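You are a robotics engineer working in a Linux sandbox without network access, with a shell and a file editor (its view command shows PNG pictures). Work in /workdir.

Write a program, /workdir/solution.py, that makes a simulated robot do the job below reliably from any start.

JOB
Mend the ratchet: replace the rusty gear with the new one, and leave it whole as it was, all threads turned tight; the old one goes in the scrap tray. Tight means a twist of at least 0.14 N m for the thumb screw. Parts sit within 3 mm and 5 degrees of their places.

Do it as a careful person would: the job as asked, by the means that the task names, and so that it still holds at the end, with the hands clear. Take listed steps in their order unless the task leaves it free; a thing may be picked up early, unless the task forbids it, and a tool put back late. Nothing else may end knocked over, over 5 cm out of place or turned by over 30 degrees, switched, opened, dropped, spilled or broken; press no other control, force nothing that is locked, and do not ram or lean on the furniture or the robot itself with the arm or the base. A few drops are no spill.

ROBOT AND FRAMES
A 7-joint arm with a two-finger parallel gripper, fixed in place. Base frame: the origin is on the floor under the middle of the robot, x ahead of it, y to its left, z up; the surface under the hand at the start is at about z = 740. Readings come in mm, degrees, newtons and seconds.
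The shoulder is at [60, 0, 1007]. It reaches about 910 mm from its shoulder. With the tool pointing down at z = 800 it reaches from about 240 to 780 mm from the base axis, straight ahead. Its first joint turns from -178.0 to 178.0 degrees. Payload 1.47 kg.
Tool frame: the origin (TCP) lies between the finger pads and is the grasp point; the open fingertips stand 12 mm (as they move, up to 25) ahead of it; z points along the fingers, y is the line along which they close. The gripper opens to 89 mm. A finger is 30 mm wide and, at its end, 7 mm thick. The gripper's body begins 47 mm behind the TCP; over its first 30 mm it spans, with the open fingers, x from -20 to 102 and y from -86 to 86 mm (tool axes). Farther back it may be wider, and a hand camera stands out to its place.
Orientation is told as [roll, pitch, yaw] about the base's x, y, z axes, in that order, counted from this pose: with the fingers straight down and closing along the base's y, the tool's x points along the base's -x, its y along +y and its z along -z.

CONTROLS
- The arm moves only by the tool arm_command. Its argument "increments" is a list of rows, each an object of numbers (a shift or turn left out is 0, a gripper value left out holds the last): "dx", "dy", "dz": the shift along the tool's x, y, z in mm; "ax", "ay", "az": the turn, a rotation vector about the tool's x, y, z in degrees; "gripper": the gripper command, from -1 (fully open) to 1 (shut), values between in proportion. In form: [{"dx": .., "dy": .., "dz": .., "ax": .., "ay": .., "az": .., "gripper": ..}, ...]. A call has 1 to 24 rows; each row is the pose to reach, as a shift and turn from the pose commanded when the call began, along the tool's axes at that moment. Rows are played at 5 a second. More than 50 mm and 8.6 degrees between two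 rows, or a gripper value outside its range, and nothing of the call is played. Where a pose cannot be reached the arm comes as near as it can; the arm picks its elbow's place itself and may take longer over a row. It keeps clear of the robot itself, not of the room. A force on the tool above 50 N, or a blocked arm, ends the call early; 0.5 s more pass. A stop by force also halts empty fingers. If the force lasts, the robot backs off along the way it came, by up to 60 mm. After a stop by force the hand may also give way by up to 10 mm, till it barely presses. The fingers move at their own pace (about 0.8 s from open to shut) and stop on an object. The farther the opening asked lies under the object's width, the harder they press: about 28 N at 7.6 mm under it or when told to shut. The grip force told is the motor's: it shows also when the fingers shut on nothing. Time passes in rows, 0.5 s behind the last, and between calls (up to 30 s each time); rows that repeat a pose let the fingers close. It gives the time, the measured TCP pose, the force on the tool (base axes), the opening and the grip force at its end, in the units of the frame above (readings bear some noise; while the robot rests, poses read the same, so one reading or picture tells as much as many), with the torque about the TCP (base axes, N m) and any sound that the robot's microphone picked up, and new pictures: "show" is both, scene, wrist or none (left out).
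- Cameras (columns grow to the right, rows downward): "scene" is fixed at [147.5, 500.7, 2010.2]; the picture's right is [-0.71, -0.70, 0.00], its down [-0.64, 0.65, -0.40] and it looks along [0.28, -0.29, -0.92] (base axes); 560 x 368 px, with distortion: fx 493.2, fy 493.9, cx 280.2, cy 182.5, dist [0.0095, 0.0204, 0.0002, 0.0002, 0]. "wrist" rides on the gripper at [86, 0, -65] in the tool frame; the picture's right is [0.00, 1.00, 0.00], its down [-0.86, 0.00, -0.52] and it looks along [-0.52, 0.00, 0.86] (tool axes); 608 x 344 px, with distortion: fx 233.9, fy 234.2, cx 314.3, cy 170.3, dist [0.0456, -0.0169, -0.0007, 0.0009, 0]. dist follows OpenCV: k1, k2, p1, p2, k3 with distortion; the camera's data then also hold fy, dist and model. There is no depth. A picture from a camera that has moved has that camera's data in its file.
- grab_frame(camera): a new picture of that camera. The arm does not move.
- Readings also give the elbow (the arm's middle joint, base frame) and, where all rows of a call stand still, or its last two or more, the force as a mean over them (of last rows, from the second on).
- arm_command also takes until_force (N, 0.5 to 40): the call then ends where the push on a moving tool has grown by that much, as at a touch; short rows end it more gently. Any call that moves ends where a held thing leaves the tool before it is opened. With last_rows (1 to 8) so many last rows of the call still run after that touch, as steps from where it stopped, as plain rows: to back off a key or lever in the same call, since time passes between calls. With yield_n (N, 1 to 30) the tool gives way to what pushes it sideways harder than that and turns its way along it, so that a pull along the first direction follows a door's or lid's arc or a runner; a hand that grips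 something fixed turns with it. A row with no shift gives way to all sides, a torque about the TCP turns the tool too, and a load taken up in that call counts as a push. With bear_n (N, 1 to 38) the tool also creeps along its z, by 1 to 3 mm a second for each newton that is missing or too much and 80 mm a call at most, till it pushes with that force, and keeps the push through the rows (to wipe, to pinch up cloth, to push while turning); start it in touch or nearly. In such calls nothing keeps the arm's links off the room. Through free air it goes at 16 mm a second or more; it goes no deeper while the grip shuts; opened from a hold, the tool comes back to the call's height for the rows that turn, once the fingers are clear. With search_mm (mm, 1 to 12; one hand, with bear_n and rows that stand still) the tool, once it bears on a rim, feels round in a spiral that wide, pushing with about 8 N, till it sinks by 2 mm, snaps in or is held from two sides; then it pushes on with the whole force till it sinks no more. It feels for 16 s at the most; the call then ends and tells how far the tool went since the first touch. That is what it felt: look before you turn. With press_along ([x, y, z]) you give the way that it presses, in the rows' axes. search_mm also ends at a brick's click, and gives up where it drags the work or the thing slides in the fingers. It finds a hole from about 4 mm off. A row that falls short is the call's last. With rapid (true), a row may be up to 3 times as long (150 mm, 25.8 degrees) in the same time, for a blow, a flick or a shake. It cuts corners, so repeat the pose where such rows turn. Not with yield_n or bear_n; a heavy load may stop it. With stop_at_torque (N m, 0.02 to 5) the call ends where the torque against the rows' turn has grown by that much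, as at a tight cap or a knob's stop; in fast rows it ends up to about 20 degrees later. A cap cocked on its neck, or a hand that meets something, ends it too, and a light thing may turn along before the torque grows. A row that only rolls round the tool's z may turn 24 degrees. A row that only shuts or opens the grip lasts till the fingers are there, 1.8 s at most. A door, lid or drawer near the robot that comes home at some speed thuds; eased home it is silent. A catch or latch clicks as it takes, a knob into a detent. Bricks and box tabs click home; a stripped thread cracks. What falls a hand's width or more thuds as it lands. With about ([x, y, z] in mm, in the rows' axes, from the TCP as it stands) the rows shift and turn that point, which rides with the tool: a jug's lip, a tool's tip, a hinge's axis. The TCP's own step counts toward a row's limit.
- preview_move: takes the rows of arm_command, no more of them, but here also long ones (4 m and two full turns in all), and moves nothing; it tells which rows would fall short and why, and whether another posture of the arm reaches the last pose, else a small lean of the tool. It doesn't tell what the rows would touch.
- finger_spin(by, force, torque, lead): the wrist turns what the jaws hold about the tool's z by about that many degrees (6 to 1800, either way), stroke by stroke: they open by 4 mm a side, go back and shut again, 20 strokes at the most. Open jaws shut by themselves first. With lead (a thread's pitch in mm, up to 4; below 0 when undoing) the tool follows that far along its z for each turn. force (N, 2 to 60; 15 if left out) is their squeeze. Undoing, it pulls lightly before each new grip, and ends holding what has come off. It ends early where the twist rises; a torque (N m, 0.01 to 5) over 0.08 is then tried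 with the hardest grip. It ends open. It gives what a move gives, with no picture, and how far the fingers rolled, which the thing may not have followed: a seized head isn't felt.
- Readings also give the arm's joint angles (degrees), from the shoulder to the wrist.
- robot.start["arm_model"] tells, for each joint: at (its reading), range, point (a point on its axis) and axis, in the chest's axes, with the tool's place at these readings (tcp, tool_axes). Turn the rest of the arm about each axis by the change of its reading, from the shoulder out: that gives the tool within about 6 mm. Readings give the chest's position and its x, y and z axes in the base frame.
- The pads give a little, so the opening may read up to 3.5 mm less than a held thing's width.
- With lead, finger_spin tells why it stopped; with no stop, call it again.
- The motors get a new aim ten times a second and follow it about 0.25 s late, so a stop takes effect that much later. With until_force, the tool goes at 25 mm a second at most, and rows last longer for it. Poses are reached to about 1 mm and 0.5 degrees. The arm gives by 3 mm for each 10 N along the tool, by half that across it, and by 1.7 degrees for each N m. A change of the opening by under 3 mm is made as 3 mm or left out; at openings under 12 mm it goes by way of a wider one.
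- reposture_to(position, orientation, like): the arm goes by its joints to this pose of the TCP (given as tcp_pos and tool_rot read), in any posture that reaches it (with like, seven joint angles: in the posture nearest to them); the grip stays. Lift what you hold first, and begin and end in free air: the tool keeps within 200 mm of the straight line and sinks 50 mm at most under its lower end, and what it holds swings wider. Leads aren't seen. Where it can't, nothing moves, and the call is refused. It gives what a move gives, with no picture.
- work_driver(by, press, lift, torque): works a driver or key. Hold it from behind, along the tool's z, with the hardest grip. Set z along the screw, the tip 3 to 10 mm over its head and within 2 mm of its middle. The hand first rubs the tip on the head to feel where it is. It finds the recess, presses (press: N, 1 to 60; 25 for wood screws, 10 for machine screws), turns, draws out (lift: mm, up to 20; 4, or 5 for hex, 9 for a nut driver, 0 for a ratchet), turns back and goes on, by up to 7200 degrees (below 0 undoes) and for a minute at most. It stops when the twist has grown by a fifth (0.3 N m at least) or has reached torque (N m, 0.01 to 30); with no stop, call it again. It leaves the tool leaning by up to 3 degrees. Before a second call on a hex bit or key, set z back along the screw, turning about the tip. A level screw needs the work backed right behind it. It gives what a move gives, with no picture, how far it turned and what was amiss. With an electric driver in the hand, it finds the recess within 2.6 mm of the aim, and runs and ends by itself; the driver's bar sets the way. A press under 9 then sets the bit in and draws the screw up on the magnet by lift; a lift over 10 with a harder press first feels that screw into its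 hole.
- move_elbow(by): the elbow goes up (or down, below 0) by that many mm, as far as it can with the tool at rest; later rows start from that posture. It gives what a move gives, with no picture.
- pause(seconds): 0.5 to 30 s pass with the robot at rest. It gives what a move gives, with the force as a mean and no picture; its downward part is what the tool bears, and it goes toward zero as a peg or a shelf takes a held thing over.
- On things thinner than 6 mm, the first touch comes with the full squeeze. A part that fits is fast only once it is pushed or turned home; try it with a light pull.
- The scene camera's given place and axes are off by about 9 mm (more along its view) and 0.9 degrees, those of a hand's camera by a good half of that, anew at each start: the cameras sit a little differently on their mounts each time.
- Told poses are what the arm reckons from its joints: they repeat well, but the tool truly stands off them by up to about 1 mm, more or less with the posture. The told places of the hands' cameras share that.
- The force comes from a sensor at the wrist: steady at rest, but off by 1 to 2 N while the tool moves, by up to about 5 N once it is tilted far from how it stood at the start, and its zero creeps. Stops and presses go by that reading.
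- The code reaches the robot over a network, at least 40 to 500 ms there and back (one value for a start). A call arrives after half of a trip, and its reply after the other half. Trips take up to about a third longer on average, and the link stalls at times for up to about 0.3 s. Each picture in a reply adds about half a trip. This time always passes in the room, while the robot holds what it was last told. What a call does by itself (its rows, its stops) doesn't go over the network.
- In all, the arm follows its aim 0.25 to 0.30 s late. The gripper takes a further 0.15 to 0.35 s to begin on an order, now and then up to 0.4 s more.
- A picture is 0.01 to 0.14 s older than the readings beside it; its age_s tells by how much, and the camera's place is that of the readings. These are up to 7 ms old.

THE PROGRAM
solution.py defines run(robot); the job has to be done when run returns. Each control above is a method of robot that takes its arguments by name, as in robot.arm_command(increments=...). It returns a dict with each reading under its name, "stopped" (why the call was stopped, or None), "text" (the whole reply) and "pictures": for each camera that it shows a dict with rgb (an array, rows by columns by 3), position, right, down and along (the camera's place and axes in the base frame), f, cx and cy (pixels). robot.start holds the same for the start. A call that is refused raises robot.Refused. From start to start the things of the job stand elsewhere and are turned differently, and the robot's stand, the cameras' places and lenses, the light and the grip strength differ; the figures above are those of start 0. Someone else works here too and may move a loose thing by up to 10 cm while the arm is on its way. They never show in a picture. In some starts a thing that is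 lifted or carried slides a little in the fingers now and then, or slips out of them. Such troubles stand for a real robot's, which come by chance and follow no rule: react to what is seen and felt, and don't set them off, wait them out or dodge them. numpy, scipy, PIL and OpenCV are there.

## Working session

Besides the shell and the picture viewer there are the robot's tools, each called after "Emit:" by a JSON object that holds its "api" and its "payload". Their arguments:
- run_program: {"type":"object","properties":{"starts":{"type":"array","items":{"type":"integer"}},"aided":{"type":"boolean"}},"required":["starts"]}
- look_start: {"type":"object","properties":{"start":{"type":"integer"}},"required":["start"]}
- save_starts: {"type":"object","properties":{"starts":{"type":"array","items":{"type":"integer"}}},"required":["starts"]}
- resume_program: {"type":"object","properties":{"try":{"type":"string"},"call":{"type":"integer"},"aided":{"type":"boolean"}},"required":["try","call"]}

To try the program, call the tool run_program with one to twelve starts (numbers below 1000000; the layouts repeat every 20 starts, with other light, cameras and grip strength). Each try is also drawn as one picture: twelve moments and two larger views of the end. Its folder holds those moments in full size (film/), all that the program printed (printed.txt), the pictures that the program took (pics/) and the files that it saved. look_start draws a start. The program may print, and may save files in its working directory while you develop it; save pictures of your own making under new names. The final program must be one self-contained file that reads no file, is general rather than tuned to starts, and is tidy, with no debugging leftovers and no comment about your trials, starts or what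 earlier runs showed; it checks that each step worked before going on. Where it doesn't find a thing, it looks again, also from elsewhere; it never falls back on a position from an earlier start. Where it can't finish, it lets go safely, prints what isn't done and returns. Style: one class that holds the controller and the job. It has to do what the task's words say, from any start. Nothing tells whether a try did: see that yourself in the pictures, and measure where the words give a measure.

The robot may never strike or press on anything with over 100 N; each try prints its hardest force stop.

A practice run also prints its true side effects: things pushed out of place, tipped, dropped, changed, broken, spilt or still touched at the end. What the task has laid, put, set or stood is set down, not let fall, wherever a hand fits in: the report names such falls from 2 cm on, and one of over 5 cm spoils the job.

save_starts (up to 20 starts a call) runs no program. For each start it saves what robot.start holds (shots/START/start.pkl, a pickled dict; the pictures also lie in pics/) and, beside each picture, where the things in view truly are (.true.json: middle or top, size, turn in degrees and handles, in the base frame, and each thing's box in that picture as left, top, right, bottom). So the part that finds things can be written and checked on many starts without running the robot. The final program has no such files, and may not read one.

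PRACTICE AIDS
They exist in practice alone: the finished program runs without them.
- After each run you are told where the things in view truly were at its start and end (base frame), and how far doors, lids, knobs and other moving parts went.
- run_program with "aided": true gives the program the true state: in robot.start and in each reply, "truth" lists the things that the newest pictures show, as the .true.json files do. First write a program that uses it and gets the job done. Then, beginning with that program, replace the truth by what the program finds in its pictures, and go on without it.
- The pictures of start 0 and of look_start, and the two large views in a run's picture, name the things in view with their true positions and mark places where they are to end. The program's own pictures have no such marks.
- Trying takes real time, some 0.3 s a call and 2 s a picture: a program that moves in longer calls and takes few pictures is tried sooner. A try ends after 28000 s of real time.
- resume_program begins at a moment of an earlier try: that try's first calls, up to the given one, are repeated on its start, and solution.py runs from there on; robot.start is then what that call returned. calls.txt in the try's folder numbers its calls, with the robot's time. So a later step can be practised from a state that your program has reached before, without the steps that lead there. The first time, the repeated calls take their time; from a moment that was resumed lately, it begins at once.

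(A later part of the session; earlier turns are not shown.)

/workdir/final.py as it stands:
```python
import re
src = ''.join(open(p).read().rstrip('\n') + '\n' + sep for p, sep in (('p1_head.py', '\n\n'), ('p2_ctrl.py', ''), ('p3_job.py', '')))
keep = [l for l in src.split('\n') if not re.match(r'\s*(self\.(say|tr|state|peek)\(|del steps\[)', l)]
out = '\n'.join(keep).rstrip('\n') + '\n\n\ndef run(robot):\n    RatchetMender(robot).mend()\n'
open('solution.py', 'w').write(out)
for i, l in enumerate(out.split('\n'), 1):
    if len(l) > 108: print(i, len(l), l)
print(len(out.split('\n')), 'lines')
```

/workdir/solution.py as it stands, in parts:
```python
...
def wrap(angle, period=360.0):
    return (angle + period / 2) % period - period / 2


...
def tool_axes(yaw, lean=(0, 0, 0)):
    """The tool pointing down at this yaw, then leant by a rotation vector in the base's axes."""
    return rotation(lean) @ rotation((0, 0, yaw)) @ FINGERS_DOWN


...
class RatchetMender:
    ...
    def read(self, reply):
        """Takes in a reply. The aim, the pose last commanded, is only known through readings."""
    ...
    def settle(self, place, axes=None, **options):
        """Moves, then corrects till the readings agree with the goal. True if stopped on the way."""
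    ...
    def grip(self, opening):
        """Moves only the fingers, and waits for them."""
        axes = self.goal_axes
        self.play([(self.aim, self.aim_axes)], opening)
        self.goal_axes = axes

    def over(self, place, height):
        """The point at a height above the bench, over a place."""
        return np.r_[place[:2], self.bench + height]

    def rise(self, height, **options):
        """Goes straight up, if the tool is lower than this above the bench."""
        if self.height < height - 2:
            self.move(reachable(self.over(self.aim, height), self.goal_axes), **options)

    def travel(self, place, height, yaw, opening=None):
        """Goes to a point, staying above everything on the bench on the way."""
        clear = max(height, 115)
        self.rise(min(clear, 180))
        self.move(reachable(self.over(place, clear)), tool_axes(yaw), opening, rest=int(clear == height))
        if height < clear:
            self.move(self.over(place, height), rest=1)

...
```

View /workdir/v/m.png

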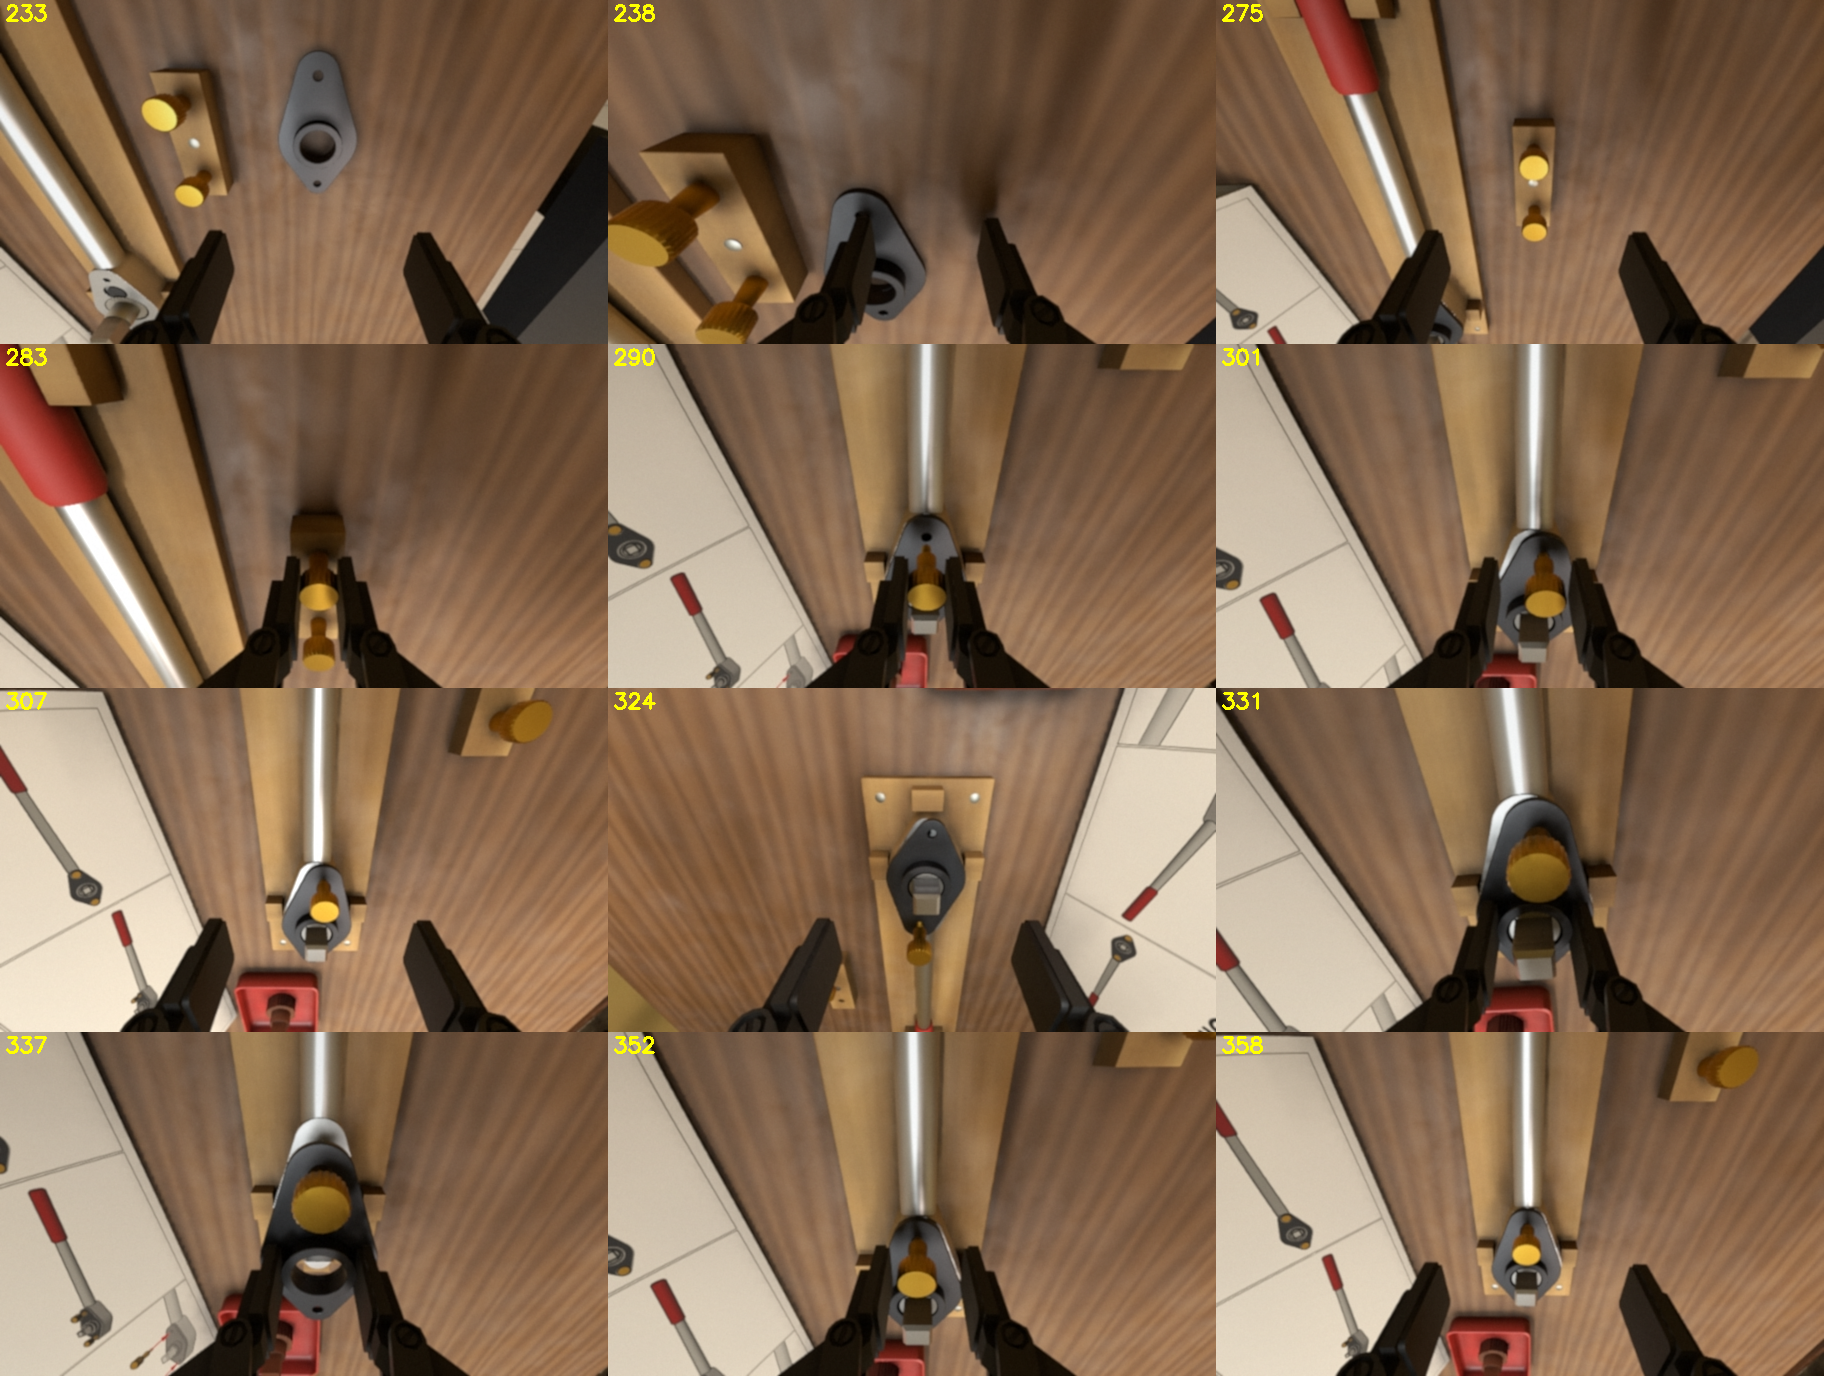

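```bash
cd /workdir && grep -H "fingers" runs/*/printed.txt | sed 's/runs\///; s/\/printed.txt:Trouble://' | sort | uniq -c | cut -c1-110; sed -n 1,3p runs/040_start125/calls.txt; ls runs/040_start125
```

```text
      1 003_start0/printed.txt:fingers rolled: -360.0
      1 004_start0/printed.txt:time_s: 138.6 | tcp_pos: [629.7, 138.8, 825.9] | tool_rot: [0.4, -0.3, -90.1] |
      1 004_start0/printed.txt:time_s: 203.8 | tcp_pos: [629.6, 138.2, 827.2] | tool_rot: [1.0, 0.0, -90.1] | 
      1 004_start0/printed.txt:time_s: 239.1 | tcp_pos: [629.2, 138.3, 832.8] | tool_rot: [-0.1, -0.9, 20.0] |
      1 006_start0/printed.txt:time_s: 258.5 | tcp_pos: [501.4, 136.2, 852.5] | tool_rot: [-0.2, -0.4, 63.0] |
      1 015_start33 the fingers met something on the way to the cover.
      1 018_start40 the new gear isn't in the fingers.
      1 018_start46 the cover isn't in the fingers.
      1 018_start51 the inner thumb screw isn't in the fingers.
      1 020_start0/printed.txt:fingers rolled: 0.0
      1 020_start0/printed.txt:{'stopped': 'the jaws are shut, and hold nothing', 'time_s': 3.1, 'tcp_pos': [3
      1 023_start26/printed.txt:FAILED RuntimeError('the fingers met something on the way to the rusty gear')
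      1 023_start27/printed.txt:FAILED RuntimeError("the rusty gear isn't in the fingers")
      1 025_start0 the cover isn't in the fingers.
      1 025_start0 the inner thumb screw isn't in the fingers.
      1 025_start0 the new gear isn't in the fingers.
      1 025_start0 the outer thumb screw isn't in the fingers.
      1 025_start0 the rusty gear isn't in the fingers.
      5 025_start14 the inner thumb screw isn't in the fingers.
      2 025_start14 the outer thumb screw isn't in the fingers.
      1 025_start19 the cover isn't in the fingers.
      3 025_start19 the inner thumb screw isn't in the fingers.
      1 025_start19 the new gear isn't in the fingers.
      1 025_start19 the outer thumb screw isn't in the fingers.
      1 025_start19 the rusty gear isn't in the fingers.
      1 025_start5 the cover isn't in the fingers.
      1 025_start5 the inner thumb screw isn't in the fingers.
      1 025_start5 the new gear isn't in the fingers.
      2 025_start5 the outer thumb screw isn't in the fingers.
      1 025_start5 the rusty gear isn't in the fingers.
      2 026_start61 the cover isn't in the fingers.
      2 026_start62 the cover isn't in the fingers.
      1 027_start74 the cover isn't in the fingers.
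      6 027_start74 the inner thumb screw isn't in the fingers.
      1 027_start74 the new gear isn't in the fingers.
      2 027_start74 the outer thumb screw isn't in the fingers.
      1 027_start75 the cover isn't in the fingers.
      4 027_start75 the inner thumb screw isn't in the fingers.
      1 027_start75 the new gear isn't in the fingers.
      1 027_start75 the outer thumb screw isn't in the fingers.
      1 027_start76 the inner thumb screw isn't in the fingers.
      1 027_start77 the cover isn't in the fingers.
      2 027_start77 the inner thumb screw isn't in the fingers.
      1 027_start77 the new gear isn't in the fingers.
      1 027_start77 the outer thumb screw isn't in the fingers.
      1 027_start78 the cover isn't in the fingers.
      2 027_start78 the inner thumb screw isn't in the fingers.
      1 027_start78 the new gear isn't in the fingers.
      1 027_start78 the outer thumb screw isn't in the fingers.
      1 027_start79 the inner thumb screw isn't in the fingers.
      1 027_start79 the new gear isn't in the fingers.
      1 027_start80 the inner thumb screw isn't in the fingers.
      2 027_start80 the new gear isn't in the fingers.
      1 027_start85 the inner thumb screw isn't in the fingers.
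      1 028_start76 the inner thumb screw isn't in the fingers.
      1 028_start76 the new gear isn't in the fingers.
      1 028_start79 the cover isn't in the fingers.
      2 028_start79 the inner thumb screw isn't in the fingers.
      1 028_start79 the new gear isn't in the fingers.
      1 028_start79 the outer thumb screw isn't in the fingers.
      1 028_start80 the inner thumb screw isn't in the fingers.
      1 028_start80 the new gear isn't in the fingers.
      2 028_start81 the cover isn't in the fingers.
      2 028_start81 the inner thumb screw isn't in the fingers.
      2 028_start81 the new gear isn't in the fingers.
      1 028_start81 the outer thumb screw isn't in the fingers.
      1 028_start82 the cover isn't in the fingers.
      4 028_start82 the inner thumb screw isn't in the fingers.
      1 028_start82 the new gear isn't in the fingers.
      1 028_start82 the outer thumb screw isn't in the fingers.
      1 028_start82 the rusty gear isn't in the fingers.
      1 028_start85 the cover isn't in the fingers.
      2 028_start85 the inner thumb screw isn't in the fingers.
      1 028_start85 the new gear isn't in the fingers.
      1 028_start85 the outer thumb screw isn't in the fingers.
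      2 028_start94 the inner thumb screw isn't in the fingers.
      1 028_start94 the new gear isn't in the fingers.
      2 028_start99 the cover isn't in the fingers.
      3 028_start99 the inner thumb screw isn't in the fingers.
      1 028_start99 the new gear isn't in the fingers.
     10 028_start99 the outer thumb screw isn't in the fingers.
      1 029_start105 the cover isn't in the fingers.
      2 030_start76 the cover isn't in the fingers.
      3 030_start76 the inner thumb screw isn't in the fingers.
      1 030_start76 the new gear isn't in the fingers.
      1 030_start76 the outer thumb screw isn't in the fingers.
      1 030_start80 the cover isn't in the fingers.
      2 030_start80 the inner thumb screw isn't in the fingers.
      1 030_start80 the new gear isn't in the fingers.
      1 030_start80 the outer thumb screw isn't in the fingers.
     10 030_start83 the cover isn't in the fingers.
      1 030_start83 the inner thumb screw isn't in the fingers.
      1 030_start83 the new gear isn't in the fingers.
      1 030_start84 the cover isn't in the fingers.
      2 030_start84 the inner thumb screw isn't in the fingers.
      1 030_start84 the new gear isn't in the fingers.
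      1 030_start84 the outer thumb screw isn't in the fingers.
      1 030_start86 the cover isn't in the fingers.
      3 030_start86 the inner thumb screw isn't in the fingers.
      2 030_start86 the new gear isn't in the fingers.
      1 030_start86 the outer thumb screw isn't in the fingers.
      1 030_start87 the cover isn't in the fingers.
      2 030_start87 the inner thumb screw isn't in the fingers.
      1 030_start87 the new gear isn't in the fingers.
      1 030_start87 the outer thumb screw isn't in the fingers.
      1 030_start94 the cover isn't in the fingers.
      4 030_start94 the inner thumb screw isn't in the fingers.
      1 030_start94 the new gear isn't in the fingers.
      1 030_start94 the outer thumb screw isn't in the fingers.
      1 030_start99 the cover isn't in the fingers.
      3 030_start99 the inner thumb screw isn't in the fingers.
      1 030_start99 the new gear isn't in the fingers.
      3 030_start99 the outer thumb screw isn't in the fingers.
      1 031_start113 the outer thumb screw isn't in the fingers.
      1 031_start114 the cover isn't in the fingers.
      3 040_start125 the cover isn't in the fingers.
      1 040_start125 the rusty gear isn't in the fingers.
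1 11.7 s reposture_to
2 12.5 s arm_command
3 15.2 s arm_command
calls.txt
film
film.png
pics
printed.txt
solution.py
```

```bash
cd /workdir && python3 final.py && diff final_040.py solution.py; python3 -m pyflakes solution.py 2>&1 | head
```

```text
1447 lines
351,352c351
<     depth = np.maximum(local[..., 2], 1.0)
<     x, y = local[..., 0] / depth, local[..., 1] / depth
---
>     x, y = (np.clip(local[..., k] / np.maximum(local[..., 2], 1.0), -9, 9) for k in (0, 1))
359c358
<     return np.where(local[..., 2:] > 1, np.clip(bent, -9, 9), 9) * view.focal + view.centre
---
>     return bent * view.focal + view.centre
python3.13: No module named pyflakes
```

Emit:
{"api": "run_program", "payload": {"starts": [136,137,138,139,140,141,142,143,144,145,146,147]}}

```text
start 136: the program ran to its end; ended at 1695 s after 491 calls; force stops 0; side effects: none; picture: runs/043_start136/film.png
truly, at the start (base frame, mm): new gear middle [729.0, 158.0, 767.0], turned -12.0 degrees; cover plate middle [630.0, 82.0, 785.0], turned -90.0 degrees; thumb screw middle [630.0, 132.0, 791.0], turned -90.0 degrees; thumb screw middle [630.0, 38.0, 791.0], turned -90.0 degrees; rusty gear middle [630.0, 90.0, 786.0], turned -90.0 degrees; scrap tray top [637.0, 273.0, 744.0], turned -178.0 degrees; ratchet body middle [630.0, -83.0, 765.0], turned -90.0 degrees
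truly, at the end (base frame, mm): new gear middle [630.0, 89.0, 786.0], turned 0.0 degrees; cover plate middle [630.0, 82.0, 785.0], turned -90.0 degrees; thumb screw middle [629.0, 131.0, 791.0], turned -179.0 degrees; thumb screw middle [630.0, 37.0, 791.0], turned -20.0 degrees; rusty gear middle [638.0, 269.0, 771.0], turned -90.0 degrees; scrap tray top [637.0, 273.0, 744.0], turned -178.0 degrees; ratchet body middle [630.0, -84.0, 765.0], turned -90.0 degrees; ratchet leaflet middle [882.0, 113.0, 873.0], turned -90.0 degrees; scrap tray middle [637.0, 273.0, 752.0], turned -178.0 degrees
Trouble: the inner thumb screw isn't in the fingers.
Trouble: the inner thumb screw isn't in the fingers.
The ratchet is mended.

start 137: the program ran to its end; ended at 1457 s after 373 calls; force stops 0; side effects: none; picture: runs/043_start137/film.png
truly, at the start (base frame, mm): new gear middle [466.0, 127.0, 767.0], turned 29.0 degrees; cover plate middle [630.0, 83.0, 785.0], turned -90.0 degrees; thumb screw middle [630.0, 132.0, 791.0], turned -90.0 degrees; thumb screw middle [630.0, 38.0, 791.0], turned -90.0 degrees; rusty gear middle [630.0, 90.0, 786.0], turned -90.0 degrees; scrap tray top [680.0, 290.0, 744.0], turned -90.0 degrees
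truly, at the end (base frame, mm): new gear middle [630.0, 90.0, 786.0], turned 0.0 degrees; cover plate middle [630.0, 83.0, 785.0], turned -90.0 degrees; thumb screw middle [630.0, 132.0, 791.0], turned 7.0 degrees; thumb screw middle [630.0, 38.0, 791.0], turned 177.0 degrees; rusty gear middle [680.0, 285.0, 771.0], turned -90.0 degrees; scrap tray top [680.0, 290.0, 744.0], turned -90.0 degrees; ratchet body middle [630.0, -84.0, 765.0], turned -90.0 degrees; ratchet leaflet middle [819.0, -34.0, 873.0], turned -95.0 degrees; scrap tray middle [680.0, 290.0, 752.0], turned -90.0 degrees
Trouble: the outer thumb screw isn't in the fingers.
The ratchet is mended.

start 138: the program ran to its end; ended at 1456 s after 367 calls; force stops 0; side effects: none; picture: runs/043_start138/film.png
truly, at the start (base frame, mm): new gear middle [462.0, 275.0, 767.0], turned 174.0 degrees; cover plate middle [630.0, 82.0, 785.0], turned -90.0 degrees; thumb screw middle [630.0, 132.0, 791.0], turned -90.0 degrees; thumb screw middle [630.0, 38.0, 791.0], turned -90.0 degrees; rusty gear middle [630.0, 90.0, 786.0], turned -90.0 degrees; scrap tray top [680.0, 232.0, 744.0], turned -6.0 degrees; yellow t-shirt middle [673.0, 529.0, 772.0], its own corners (two of the hem, then the upper outer ends) [[594.0, 525.0, 741.0], [666.0, 533.0, 741.0], [722.0, 431.0, 741.0], [618.0, 606.0, 741.0]], the middle of its top edge [757.0, 507.0, 745.0], 20% lying open; scrap tray middle [680.0, 232.0, 752.0], turned -6.0 degrees
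truly, at the end (base frame, mm): new gear middle [630.0, 89.0, 786.0], turned -180.0 degrees; cover plate middle [630.0, 82.0, 785.0], turned -90.0 degrees; thumb screw middle [629.0, 131.0, 791.0], turned 178.0 degrees; thumb screw middle [629.0, 37.0, 791.0], turned 169.0 degrees; rusty gear middle [683.0, 231.0, 771.0], turned -89.0 degrees; scrap tray top [680.0, 232.0, 744.0], turned -6.0 degrees; ratchet body middle [630.0, -84.0, 765.0], turned -90.0 degrees; ratchet leaflet middle [875.0, 40.0, 873.0], turned -90.0 degrees; scrap tray middle [680.0, 232.0, 752.0], turned -6.0 degrees
Trouble: the cover isn't in the fingers.
The ratchet is mended.

start 139: the program ran to its end; ended at 1502 s after 353 calls; force stops 0; side effects: none; picture: runs/043_start139/film.png
truly, at the start (base frame, mm): new gear middle [426.0, -313.0, 767.0], turned 145.0 degrees; cover plate middle [504.0, -458.0, 785.0], turned -135.0 degrees; thumb screw middle [539.0, -423.0, 791.0], turned -135.0 degrees; thumb screw middle [472.0, -489.0, 791.0], turned -135.0 degrees; rusty gear middle [509.0, -453.0, 786.0], turned -135.0 degrees; scrap tray top [640.0, -339.0, 744.0], turned 83.0 degrees; ratchet body middle [386.0, -575.0, 765.0], turned -135.0 degrees
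truly, at the end (base frame, mm): new gear middle [509.0, -453.0, 786.0], turned 135.0 degrees; cover plate middle [504.0, -458.0, 785.0], turned -135.0 degrees; thumb screw middle [539.0, -423.0, 791.0], turned 116.0 degrees; thumb screw middle [472.0, -489.0, 791.0], turned 106.0 degrees; rusty gear middle [638.0, -343.0, 771.0], turned -135.0 degrees; scrap tray top [640.0, -339.0, 744.0], turned 83.0 degrees; ratchet body middle [386.0, -575.0, 765.0], turned -135.0 degrees; ratchet leaflet middle [556.0, -733.0, 873.0], turned -138.0 degrees; scrap tray middle [640.0, -339.0, 752.0], turned 83.0 degrees
The ratchet is mended.

start 140: the program ran to its end; ended at 1519 s after 343 calls; force stops 0; side effects: none; picture: runs/043_start140/film.png
truly, at the start (base frame, mm): new gear middle [524.0, 116.0, 767.0], turned 5.0 degrees; cover plate middle [630.0, 183.0, 785.0], turned -90.0 degrees; thumb screw middle [630.0, 232.0, 791.0], turned -90.0 degrees; thumb screw middle [630.0, 138.0, 791.0], turned -90.0 degrees; rusty gear middle [630.0, 190.0, 786.0], turned -90.0 degrees; scrap tray top [462.0, 342.0, 744.0], turned 152.0 degrees; scrap tray middle [462.0, 342.0, 752.0], turned 152.0 degrees
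truly, at the end (base frame, mm): new gear middle [629.0, 190.0, 786.0], turned 0.0 degrees; cover plate middle [629.0, 183.0, 785.0], turned -90.0 degrees; thumb screw middle [629.0, 233.0, 791.0], turned -175.0 degrees; thumb screw middle [629.0, 139.0, 791.0], turned -174.0 degrees; rusty gear middle [461.0, 340.0, 771.0], turned -90.0 degrees; scrap tray top [462.0, 342.0, 744.0], turned 152.0 degrees; ratchet body middle [629.0, 17.0, 765.0], turned -90.0 degrees; ratchet leaflet middle [826.0, 39.0, 873.0], turned -92.0 degrees; scrap tray middle [462.0, 342.0, 752.0], turned 152.0 degrees
The ratchet is mended.

start 141: the program ran to its end; ended at 1540 s after 350 calls; force stops 0; side effects: none; picture: runs/043_start141/film.png
truly, at the start (base frame, mm): new gear middle [484.0, 71.0, 767.0], turned 70.0 degrees; cover plate middle [680.0, -67.0, 785.0], turned -90.0 degrees; thumb screw middle [680.0, -18.0, 791.0], turned -90.0 degrees; thumb screw middle [680.0, -112.0, 791.0], turned -90.0 degrees; rusty gear middle [680.0, -60.0, 786.0], turned -90.0 degrees; scrap tray top [730.0, 140.0, 744.0], turned -90.0 degrees
truly, at the end (base frame, mm): new gear middle [681.0, -60.0, 786.0], turned 90.0 degrees; cover plate middle [680.0, -67.0, 785.0], turned -91.0 degrees; thumb screw middle [680.0, -17.0, 791.0], turned 164.0 degrees; thumb screw middle [680.0, -111.0, 791.0], turned 146.0 degrees; rusty gear middle [730.0, 139.0, 771.0], turned -90.0 degrees; scrap tray top [730.0, 140.0, 744.0], turned -90.0 degrees; ratchet body middle [680.0, -233.0, 765.0], turned -90.0 degrees; ratchet leaflet middle [872.0, -170.0, 873.0], turned -91.0 degrees; scrap tray middle [730.0, 140.0, 752.0], turned -90.0 degrees
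The ratchet is mended.

start 142: the program ran to its end; ended at 1451 s after 359 calls; force stops 0; side effects: none; picture: runs/043_start142/film.png
truly, at the start (base frame, mm): new gear middle [469.0, 134.0, 767.0], turned -24.0 degrees; cover plate middle [680.0, 33.0, 785.0], turned -90.0 degrees; thumb screw middle [680.0, 82.0, 791.0], turned -90.0 degrees; thumb screw middle [680.0, -12.0, 791.0], turned -90.0 degrees; rusty gear middle [680.0, 40.0, 786.0], turned -90.0 degrees; scrap tray top [692.0, 228.0, 744.0], turned -64.0 degrees; scrap tray middle [692.0, 228.0, 752.0], turned -64.0 degrees
truly, at the end (base frame, mm): new gear middle [680.0, 40.0, 786.0], turned 0.0 degrees; cover plate middle [680.0, 33.0, 785.0], turned -90.0 degrees; thumb screw middle [680.0, 82.0, 791.0], turned 177.0 degrees; thumb screw middle [680.0, -12.0, 791.0], turned 166.0 degrees; rusty gear middle [695.0, 226.0, 771.0], turned -91.0 degrees; scrap tray top [692.0, 228.0, 744.0], turned -64.0 degrees; ratchet body middle [680.0, -133.0, 765.0], turned -90.0 degrees; ratchet leaflet middle [884.0, -133.0, 873.0], turned -86.0 degrees; scrap tray middle [692.0, 228.0, 752.0], turned -64.0 degrees
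Trouble: the cover isn't in the fingers.
The ratchet is mended.

start 143: the program ran to its end; ended at 1418 s after 362 calls; force stops 0; side effects: none; picture: runs/043_start143/film.png
truly, at the start (base frame, mm): new gear middle [504.0, 154.0, 767.0], turned 48.0 degrees; cover plate middle [630.0, 83.0, 785.0], turned -90.0 degrees; thumb screw middle [630.0, 132.0, 791.0], turned -90.0 degrees; thumb screw middle [630.0, 38.0, 791.0], turned -90.0 degrees; rusty gear middle [630.0, 90.0, 786.0], turned -90.0 degrees; scrap tray top [680.0, 290.0, 744.0], turned -90.0 degrees; ratchet body middle [630.0, -83.0, 765.0], turned -90.0 degrees
truly, at the end (base frame, mm): new gear middle [631.0, 90.0, 786.0], turned 90.0 degrees; cover plate middle [631.0, 82.0, 785.0], turned -90.0 degrees; thumb screw middle [630.0, 132.0, 791.0], turned 122.0 degrees; thumb screw middle [630.0, 38.0, 791.0], turned 178.0 degrees; rusty gear middle [680.0, 289.0, 771.0], turned -90.0 degrees; scrap tray top [680.0, 290.0, 744.0], turned -90.0 degrees; ratchet body middle [630.0, -84.0, 765.0], turned -90.0 degrees; ratchet leaflet middle [875.0, -40.0, 873.0], turned -88.0 degrees; scrap tray middle [680.0, 290.0, 752.0], turned -90.0 degrees
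Trouble: the inner thumb screw isn't in the fingers.
The ratchet is mended.

start 144: the program ran to its end; ended at 1436 s after 348 calls; force stops 0; side effects: none; picture: runs/043_start144/film.png
truly, at the start (base frame, mm): new gear middle [718.0, 36.0, 767.0], turned -22.0 degrees; cover plate middle [630.0, 83.0, 785.0], turned -90.0 degrees; thumb screw middle [630.0, 132.0, 791.0], turned -90.0 degrees; thumb screw middle [630.0, 38.0, 791.0], turned -90.0 degrees; rusty gear middle [630.0, 90.0, 786.0], turned -90.0 degrees; scrap tray top [680.0, 290.0, 744.0], turned -90.0 degrees; ratchet body middle [630.0, -83.0, 765.0], turned -90.0 degrees
truly, at the end (base frame, mm): new gear middle [630.0, 90.0, 786.0], turned 0.0 degrees; cover plate middle [630.0, 82.0, 785.0], turned -90.0 degrees; thumb screw middle [629.0, 132.0, 791.0], turned 175.0 degrees; thumb screw middle [629.0, 38.0, 791.0], turned 172.0 degrees; rusty gear middle [680.0, 289.0, 771.0], turned -90.0 degrees; scrap tray top [680.0, 290.0, 744.0], turned -90.0 degrees; ratchet body middle [630.0, -84.0, 765.0], turned -90.0 degrees; ratchet leaflet middle [869.0, -31.0, 873.0], turned -90.0 degrees; scrap tray middle [680.0, 290.0, 752.0], turned -90.0 degrees
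The ratchet is mended.

start 145: the program ran to its end; ended at 1522 s after 349 calls; force stops 0; side effects: none; picture: runs/043_start145/film.png
truly, at the start (base frame, mm): new gear middle [616.0, 75.0, 767.0], turned 131.0 degrees; cover plate middle [730.0, -68.0, 785.0], turned -90.0 degrees; thumb screw middle [730.0, -18.0, 791.0], turned -90.0 degrees; thumb screw middle [730.0, -112.0, 791.0], turned -90.0 degrees; rusty gear middle [730.0, -60.0, 786.0], turned -90.0 degrees; scrap tray top [780.0, 140.0, 744.0], turned -90.0 degrees
truly, at the end (base frame, mm): new gear middle [729.0, -61.0, 786.0], turned 90.0 degrees; cover plate middle [729.0, -68.0, 785.0], turned -90.0 degrees; thumb screw middle [729.0, -18.0, 791.0], turned 152.0 degrees; thumb screw middle [729.0, -112.0, 791.0], turned 143.0 degrees; rusty gear middle [763.0, 136.0, 771.0], turned -90.0 degrees; scrap tray top [780.0, 140.0, 744.0], turned -90.0 degrees; ratchet body middle [730.0, -234.0, 765.0], turned -90.0 degrees; ratchet leaflet middle [952.0, -210.0, 873.0], turned -87.0 degrees; scrap tray middle [780.0, 140.0, 752.0], turned -90.0 degrees
The ratchet is mended.

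start 146: the program ran to its end; ended at 1401 s after 350 calls; force stops 0; side effects: none; picture: runs/043_start146/film.png
truly, at the start (base frame, mm): new gear middle [519.0, 190.0, 767.0], turned 131.0 degrees; cover plate middle [630.0, 33.0, 785.0], turned -90.0 degrees; thumb screw middle [630.0, 82.0, 791.0], turned -90.0 degrees; thumb screw middle [630.0, -12.0, 791.0], turned -90.0 degrees; rusty gear middle [630.0, 40.0, 786.0], turned -90.0 degrees; scrap tray top [680.0, 240.0, 744.0], turned -90.0 degrees; ratchet body middle [630.0, -133.0, 765.0], turned -90.0 degrees; ratchet leaflet middle [876.0, -54.0, 873.0], turned -91.0 degrees
truly, at the end (base frame, mm): new gear middle [629.0, 39.0, 786.0], turned 90.0 degrees; cover plate middle [629.0, 32.0, 785.0], turned -90.0 degrees; thumb screw middle [629.0, 82.0, 791.0], turned -177.0 degrees; thumb screw middle [630.0, -12.0, 791.0], turned -179.0 degrees; rusty gear middle [680.0, 235.0, 771.0], turned -90.0 degrees; scrap tray top [680.0, 240.0, 744.0], turned -90.0 degrees; ratchet body middle [630.0, -134.0, 765.0], turned -90.0 degrees; ratchet leaflet middle [876.0, -54.0, 873.0], turned -91.0 degrees; scrap tray middle [680.0, 240.0, 752.0], turned -90.0 degrees
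The ratchet is mended.

start 147: the program ran to its end; ended at 1514 s after 342 calls; force stops 0; side effects: none; picture: runs/043_start147/film.png
truly, at the start (base frame, mm): new gear middle [503.0, 244.0, 767.0], turned -126.0 degrees; cover plate middle [630.0, 83.0, 785.0], turned -90.0 degrees; thumb screw middle [630.0, 132.0, 791.0], turned -90.0 degrees; thumb screw middle [630.0, 38.0, 791.0], turned -90.0 degrees; rusty gear middle [630.0, 90.0, 786.0], turned -90.0 degrees; scrap tray top [680.0, 290.0, 744.0], turned -90.0 degrees; ratchet body middle [630.0, -83.0, 765.0], turned -90.0 degrees
truly, at the end (base frame, mm): new gear middle [630.0, 90.0, 786.0], turned -90.0 degrees; cover plate middle [629.0, 82.0, 785.0], turned -90.0 degrees; thumb screw middle [630.0, 132.0, 791.0], turned 179.0 degrees; thumb screw middle [630.0, 38.0, 791.0], turned 172.0 degrees; rusty gear middle [679.0, 284.0, 771.0], turned -90.0 degrees; scrap tray top [680.0, 290.0, 744.0], turned -90.0 degrees; ratchet body middle [630.0, -84.0, 765.0], turned -90.0 degrees; ratchet leaflet middle [866.0, -51.0, 873.0], turned -88.0 degrees; scrap tray middle [680.0, 290.0, 752.0], turned -90.0 degrees
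The ratchet is mended.
```

```bash
cd /workdir; cp solution.py final_043.py; ls -la probe*.py; cat probe7.py; echo ------; cat probe6.py; for s in 136 137 143; do tail -3 runs/043_start$s/calls.txt; done
```

```text
-rw-r--r-- 1 agent agent 1139 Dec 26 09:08 probe.py
-rw-r--r-- 1 agent agent 1236 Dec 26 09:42 probe2.py
-rw-r--r-- 1 agent agent 1889 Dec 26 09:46 probe3.py
-rw-r--r-- 1 agent agent  891 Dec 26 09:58 probe4.py
-rw-r--r-- 1 agent agent 1016 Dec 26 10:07 probe5.py
-rw-r--r-- 1 agent agent 1271 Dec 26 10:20 probe6.py
-rw-r--r-- 1 agent agent 1236 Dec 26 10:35 probe7.py


def run(robot):
    m = RatchetMender(robot)
    m.survey(); m.take_stock()
    for screw in m.screws:
        def turn():
            ts = [t for t in robot.grab_frame(camera="wrist")["truth"] if t["name"] == "thumb screw" and "centre" in t]
            return wrap(m.ratchet[2] - min(ts, key=lambda u: np.linalg.norm(np.array(u["centre"][:2]) - screw.pose[:2]))["yaw"])
        m.reach_for(screw, m.along())
        m.spin(screw, -150)
        m.spin(screw, 1800, torque=TIGHT)
        out = [f"first {turn():.0f} own:"]
        for k in range(6):
            m.grip(screw.width + 12)
            m.settle(m.over(screw.pose, SCREW_SEAT + screw.hold + 2), tool_axes(m.along() + 140))
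            m.grip(0)
            m.move(m.aim, tool_axes(m.along() - 30))
            T = m.now["wrist_torque"][2]
            m.grip(screw.width + 12)
            out.append(f"{turn():.0f}({T})")
        out.append("spin:")
        for k in range(12):
            m.settle(m.over(screw.pose, 83), tool_axes(m.yaw))
            r = m.read(robot.finger_spin(by=360, force=60, lead=1, torque=0.4)); why = r["stopped"] or ""
            out.append(f"{turn():.0f}{'T' if 'torque asked' in why else why[-9:-4]}")
        print(*out)
        m.rise(115)
------


def run(robot):
    m = RatchetMender(robot)
    m.survey(); m.take_stock()
    for screw in m.screws:
        def turn():
            ts = [t for t in robot.grab_frame(camera="wrist")["truth"] if t["name"] == "thumb screw" and "centre" in t]
            return wrap(m.ratchet[2] - min(ts, key=lambda u: np.linalg.norm(np.array(u["centre"][:2]) - screw.pose[:2]))["yaw"])
        for F, T in ((60, 0.4), (15, 0.4)):
            m.reach_for(screw, m.along())
            for _ in range(6):
                m.settle(m.over(screw.pose, 83), tool_axes(m.yaw))
                m.read(robot.finger_spin(by=-150, force=60, lead=-1))
                if abs(turn() - 15) > 40: break
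            out = [f"F{F} from {turn():.0f}"]
            for f, t, by in [(15, 0.22, 1800)] + [(F, T, 360)] * 4:
                m.settle(m.over(screw.pose, 83), tool_axes(m.yaw))
                r = m.read(robot.finger_spin(by=by, force=f, lead=1, torque=t)); why = r["stopped"] or ""
                snd = [l for l in r["text"].split("\n") if "crack" in l or "sound" in l or "hear" in l]
                why = "T" if "torque asked" in why else why[-9:-4]
                out.append(f"{turn():.0f}/r{r['fingers rolled']:.0f}{why}{snd or ''} |")
            print(*out)
            m.rise(115)
489 1692.2 s grab_frame
490 1693.3 s arm_command
491 1694.8 s arm_command
371 1454.4 s grab_frame
372 1455.3 s arm_command
373 1456.5 s arm_command
360 1416.2 s grab_frame
361 1417.1 s arm_command
362 1418.3 s arm_command
```

View /workdir/runs/043_start136/film.png

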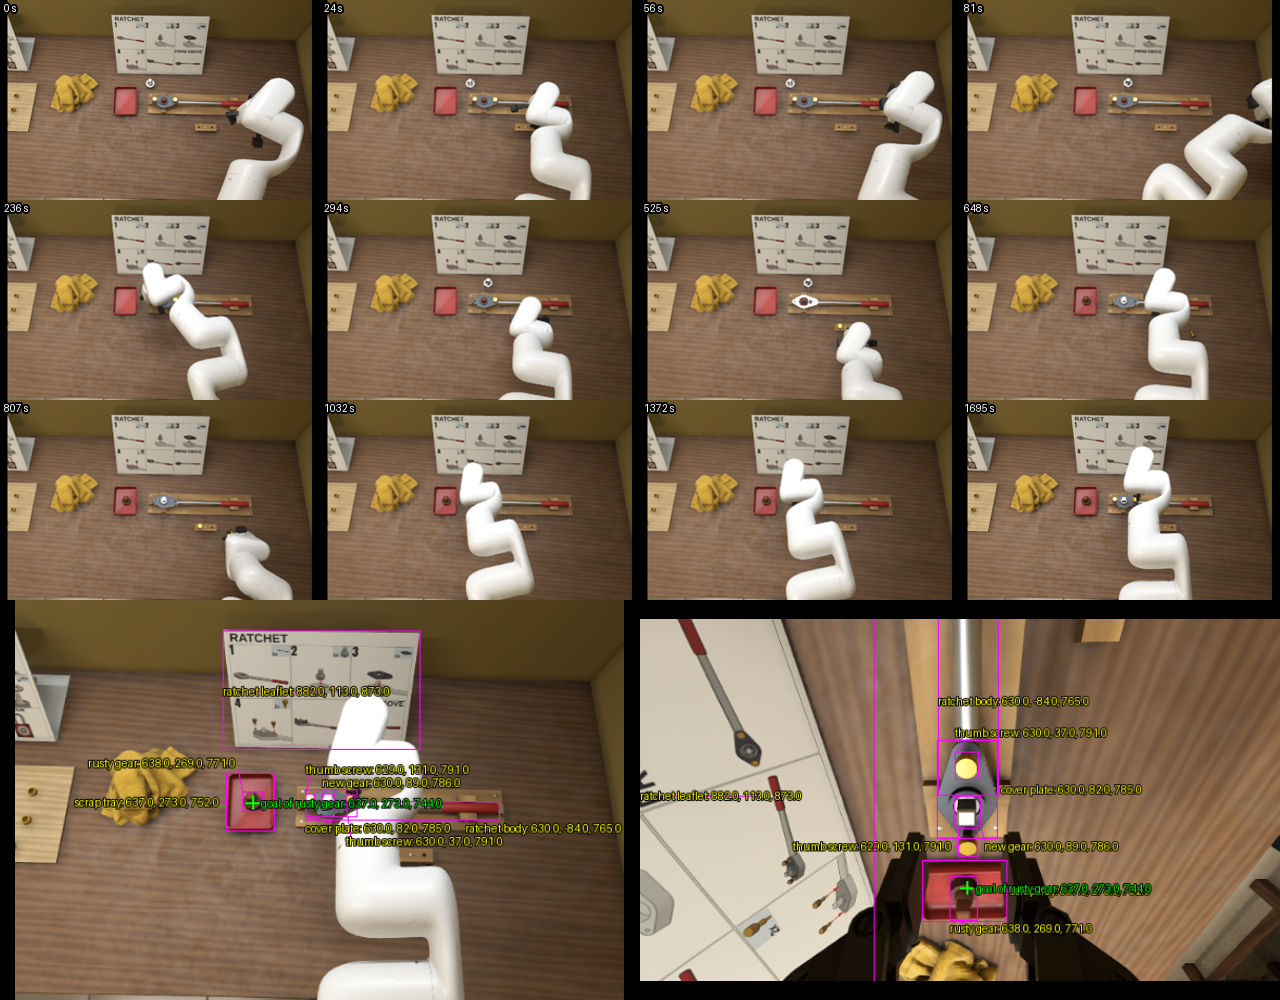

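```bash
cd /workdir && cat probe3.py; cat probe5.py; cat runs/03[3-7]*/printed.txt | cut -c1-330 | head -24
```

```text
def run(robot):
    start = dict(robot.start, pictures=robot.grab_frame(camera="wrist")["pictures"])
    class R:
        Refused = robot.Refused
        def __getattr__(s, n): return start if n == "start" else getattr(robot, n)
    m = RatchetMender(R())
    def screws():
        return [t for t in robot.grab_frame(camera="wrist")["truth"] if t["name"] == "thumb screw" and "centre" in t]
    yaw = m.yaw
    for t in screws():
        place = np.array(t["centre"], float)
        turn = lambda: min(screws(), key=lambda u: np.linalg.norm(np.array(u["centre"]) - place))["yaw"]
        def home():
            m.grip(38); m.settle(m.over(place, 83), tool_axes(yaw))
        m.travel(place, 115, yaw, 38)
        home()
        print("screw", t["centre"], "left at", t["yaw"], {k: v for k, v in t.items() if k not in ("centre", "box", "size", "name")})
        r = m.read(robot.finger_spin(by=-45, force=40)); print(" loosened to", turn(), r["stopped"])
        for T in (0.03, 0.06, 0.09, 0.12, 0.14, 0.16, 0.18):
            home(); m.grip(0)
            for _ in range(3):
                r = m.read(robot.arm_command(increments=[dict(az=1.0 * (k + 1)) for k in range(24)], stop_at_torque=T))
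                if r["stopped"]: break
            print("  slow", T, "stopped" if r["stopped"] else "no stop", "angle", turn(), "grip", r["gripper_force"], "T", r["wrist_torque"][2])
        home()
        r = m.read(robot.finger_spin(by=-45, force=40)); print(" loosened to", turn(), r["stopped"])
        for T in (0.1, 0.14, 0.14, 0.18, 0.22, 0.22, 0.26, 0.3, 0.3, 0.35, 0.4, 0.5):
            home()
            r = m.read(robot.finger_spin(by=360, force=15, lead=1, torque=T))
            print("  spin", T, "angle", turn(), "rolled", r["fingers rolled"], (r["stopped"] or "")[:50], [l for l in r["text"].split("\n") if "crack" in l or "sound" in l])
        m.grip(38); m.rise(200)


def run(robot):
    m = RatchetMender(robot)
    m.survey(); m.take_stock()
    for screw, plan in zip(m.screws, ([(0.22, 360)] * 2 + [(0.3, 360)] * 3 + [(0.4, 360)] * 2 + [(1.0, 1800)] * 3, [(0.3, 360)] * 4 + [(0.35, 360)] * 2)):
        def turn():
            ts = [t for t in robot.grab_frame(camera="wrist")["truth"] if t["name"] == "thumb screw" and "centre" in t]
            return min(ts, key=lambda u: np.linalg.norm(np.array(u["centre"][:2]) - screw.pose[:2]))["yaw"]
        m.reach_for(screw, m.along())
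        m.spin(screw, -100)
        out = []
        for T, by in plan:
            why = m.spin(screw, by, torque=T); r = m.now
            snd = [l for l in r["text"].split("\n") if "crack" in l or "sound" in l or "hear" in l]
            why = "T" if "torque asked" in why else why[-25:]
            m.grip(38); m.settle(m.over(screw.pose, 83), tool_axes(m.along()))
            out.append(f"{T}:{turn():.0f}/r{r['fingers rolled']:.0f}{why}{snd or ''}")
        print(*out)
        m.rise(115)
screw [629.0, 132.0, 791.0] turn before 142.0 after 141.0 twists [0.04, 0.12, 0.12, 0.13, 0.12, 0.13, 0.12, 0.13, 0.14, 0.17]
screw [629.0, 38.0, 791.0] turn before -174.0 after -175.0 twists [0.11, 0.08, 0.11, 0.1, 0.13, 0.12, 0.14, 0.12, 0.12, 0.13, 0.13, 0.19]
[629.0, 232.0, 791.0] left at -1.0 undo [(-1, -0.06), (-1, -0.07), (0, -0.04), (0, -0.08), (1, -0.06), (1, -0.07), (2, -0.07), (2, -0.03), (2, -0.07), (3, -0.11), (3, -0.06), (4, -0.05)]
[629.0, 232.0, 791.0] left at -1.0 do up [(4, 0.1), (4, 0.08), (3, 0.12), (3, 0.12), (3, 0.13), (2, 0.13), (2, 0.1), (2, 0.12), (2, 0.11), (1, 0.17), (1, 0.13), (1, 0.14), (1, 0.09), (1, 0.1), (0, 0.12), (0, 0.13), (0, 0.11), (0, 0.17), (-1, 0.1), (-1, 0.13)]
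[630.0, 138.0, 791.0] left at -161.0 undo [(-160, -0.08), (-160, -0.08), (-159, -0.08), (-155, -0.09), (-151, -0.04), (-147, -0.03), (-144, -0.03), (-139, -0.03), (-135, -0.02), (-131, -0.03), (-127, -0.03), (-123, -0.02)]
[630.0, 138.0, 791.0] left at -161.0 do up [(-127, -0.01), (-131, 0.01), (-134, 0.0), (-138, 0.01), (-142, 0.02), (-146, 0.03), (-150, 0.05), (-153, 0.09), (-155, 0.06), (-158, 0.11), (-160, 0.11), (-160, 0.11), (-161, 0.05), (-161, 0.07), (-161, 0.06), (-161, 0.14), (-162, 0.08), (-162, 0.08), (-163, 0.1), (-163, 0.1)]
screw [629.0, 232.0, 791.0] left at -1.0 {'yaw': -1.0, 'tilt': 0, 'foot_top_z': [771.0, 811.0]}
 loosened to -1.0 it turns too hard, or the strokes slip, at about 0.22 N m
  slow 0.03 stopped angle -1.0 grip 21.4 T -0.04
  slow 0.06 stopped angle -1.0 grip 20.6 T -0.08
  slow 0.09 stopped angle 0.0 grip 20.7 T -0.09
  slow 0.12 stopped angle 0.0 grip 20.9 T -0.11
  slow 0.14 stopped angle 0.0 grip 21.0 T 0.01
  slow 0.16 stopped angle 0.0 grip 20.7 T -0.11
  slow 0.18 stopped angle -1.0 grip 20.6 T -0.01
 loosened to -1.0 it turns too hard, or the strokes slip, at about 0.22 N m
  spin 0.1 angle 0.0 rolled 0.0 the twist at the wrist rose to the torque asked fo []
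  spin 0.14 angle 0.0 rolled 11.0 the twist at the wrist rose to the torque asked fo []
  spin 0.14 angle 0.0 rolled 0.0 the twist at the wrist rose to the torque asked fo []
  spin 0.18 angle 0.0 rolled 2.0 the twist at the wrist rose to the torque asked fo []
  spin 0.22 angle -1.0 rolled 84.0 the twist at the wrist rose to the torque asked fo []
  spin 0.22 angle -4.0 rolled 360.0  []
  spin 0.26 angle -6.0 rolled 360.0  []
  spin 0.3 angle -8.0 rolled 360.0  []
```

```bash
cd /workdir && cat > probe8.py <<'E'


def run(robot):
    start = dict(robot.start, pictures=robot.grab_frame(camera="wrist")["pictures"])
    class R:
        Refused = robot.Refused
        def __getattr__(s, n): return start if n == "start" else getattr(robot, n)
    m = RatchetMender(R())
    def screws():
        return [t for t in robot.grab_frame(camera="wrist")["truth"] if t["name"] == "thumb screw" and "centre" in t]
    yaw = m.yaw
    for t in screws():
        place = np.array(t["centre"], float)
        past = lambda: wrap(t["yaw"] - min(screws(), key=lambda u: np.linalg.norm(np.array(u["centre"]) - place))["yaw"])
        def home():
            m.grip(38); m.settle(m.over(place, 83), tool_axes(yaw))
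        m.travel(place, 115, yaw, 38)
        for _ in range(12):
            home()
            m.read(robot.finger_spin(by=-90, force=60, torque=0.5))
            if abs(past()) > 50: break
        home(); m.grip(0)
        t0 = m.now["wrist_torque"][2]; out = []
        for k in range(40):
            r = m.read(robot.arm_command(increments=[dict(az=2.5 * (k + 1)) for k in range(2)]))
            a = past()
            if a > -48: out.append((int(a), round(r["wrist_torque"][2] - t0, 2)))
            if len(out) > 17: break
        print("screw", t["centre"], "(angle against where it was left, twist):", *out)
        m.grip(38); m.rise(200)
E
python3 - <<'E'
s = open('/workdir/final_043.py').read()
open('/workdir/solution.py', 'w').write(s[:s.index('def run(robot)')].rstrip() + '\n' + open('/workdir/probe8.py').read())
E
python3 -c "import solution"
```

```text
(no output)
```

Emit:
{"api": "resume_program", "payload": {"try": "043_start136", "call": 491, "aided": true}}

```text
start 136: the program crashed; ended at 2001 s after 192 calls; force stops 0; side effects: none; picture: runs/044_start136/film.png
truly, at the start (base frame, mm): new gear middle [729.0, 158.0, 767.0], turned -12.0 degrees; cover plate middle [630.0, 82.0, 785.0], turned -90.0 degrees; thumb screw middle [630.0, 132.0, 791.0], turned -90.0 degrees; thumb screw middle [630.0, 38.0, 791.0], turned -90.0 degrees; rusty gear middle [630.0, 90.0, 786.0], turned -90.0 degrees; scrap tray top [637.0, 273.0, 744.0], turned -178.0 degrees; ratchet body middle [630.0, -83.0, 765.0], turned -90.0 degrees
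truly, at the end (base frame, mm): new gear middle [630.0, 89.0, 786.0], turned 2.0 degrees; cover plate middle [630.0, 82.0, 785.0], turned -90.0 degrees; thumb screw middle [629.0, 131.0, 791.0], turned -167.0 degrees; thumb screw middle [630.0, 37.0, 791.0], turned -7.0 degrees; rusty gear middle [638.0, 269.0, 771.0], turned -90.0 degrees; scrap tray top [637.0, 273.0, 744.0], turned -178.0 degrees; ratchet body middle [630.0, -84.0, 765.0], turned -90.0 degrees; ratchet leaflet middle [882.0, 113.0, 873.0], turned -90.0 degrees; scrap tray middle [637.0, 273.0, 752.0], turned -178.0 degrees
screw [629.0, 131.0, 791.0] (angle against where it was left, twist): (-46, 0.01) (-41, -0.01) (-36, 0.03) (-31, 0.03) (-27, 0.04) (-24, 0.1) (-20, 0.05) (-17, 0.14) (-15, 0.17) (-14, 0.13) (-14, 0.12) (-14, 0.05) (-13, 0.12) (-13, 0.15) (-13, 0.13) (-12, 0.09) (-12, 0.09) (-12, 0.14)
screw [630.0, 37.0, 791.0] (angle against where it was left, twist): (-47, -0.01) (-43, 0.0) (-38, -0.01) (-33, 0.01) (-28, 0.02) (-23, 0.03) (-20, 0.06) (-17, 0.1) (-15, 0.11) (-13, 0.11) (-13, 0.05) (-13, -0.04) (-13, -0.04) (-13, -0.05) (-13, -0.04) (-13, -0.05) (-13, -0.06) (-13, -0.05)
Traceback (most recent call last):
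  File "solution.py", line 1472, in run
    m.grip(38); m.rise(200)
                ~~~~~~^^^^^
  File "solution.py", line 678, in rise
    self.move(reachable(self.over(self.aim, height), self.goal_axes), **options)
    ~~~~~~~~~^^^^^^^^^^^^^^^^^^^^^^^^^^^^^^^^^^^^^^^^^^^^^^^^^^^^^^^^^^^^^^^^^^^
  File "solution.py", line 622, in move
    stopped = any(self.play(poses[first:first + 20], opening, **stops)
  File "solution.py", line 622, in <genexpr>
    stopped = any(self.play(poses[first:first + 20], opening, **stops)
                  ~~~~~~~~~^^^^^^^^^^^^^^^^^^^^^^^^^^^^^^^^^^^^^^^^^^^
  File "solution.py", line 649, in play
    raise RuntimeError("the arm can't reach a pose that the job needs")
RuntimeError: the arm can't reach a pose that the job needs
```

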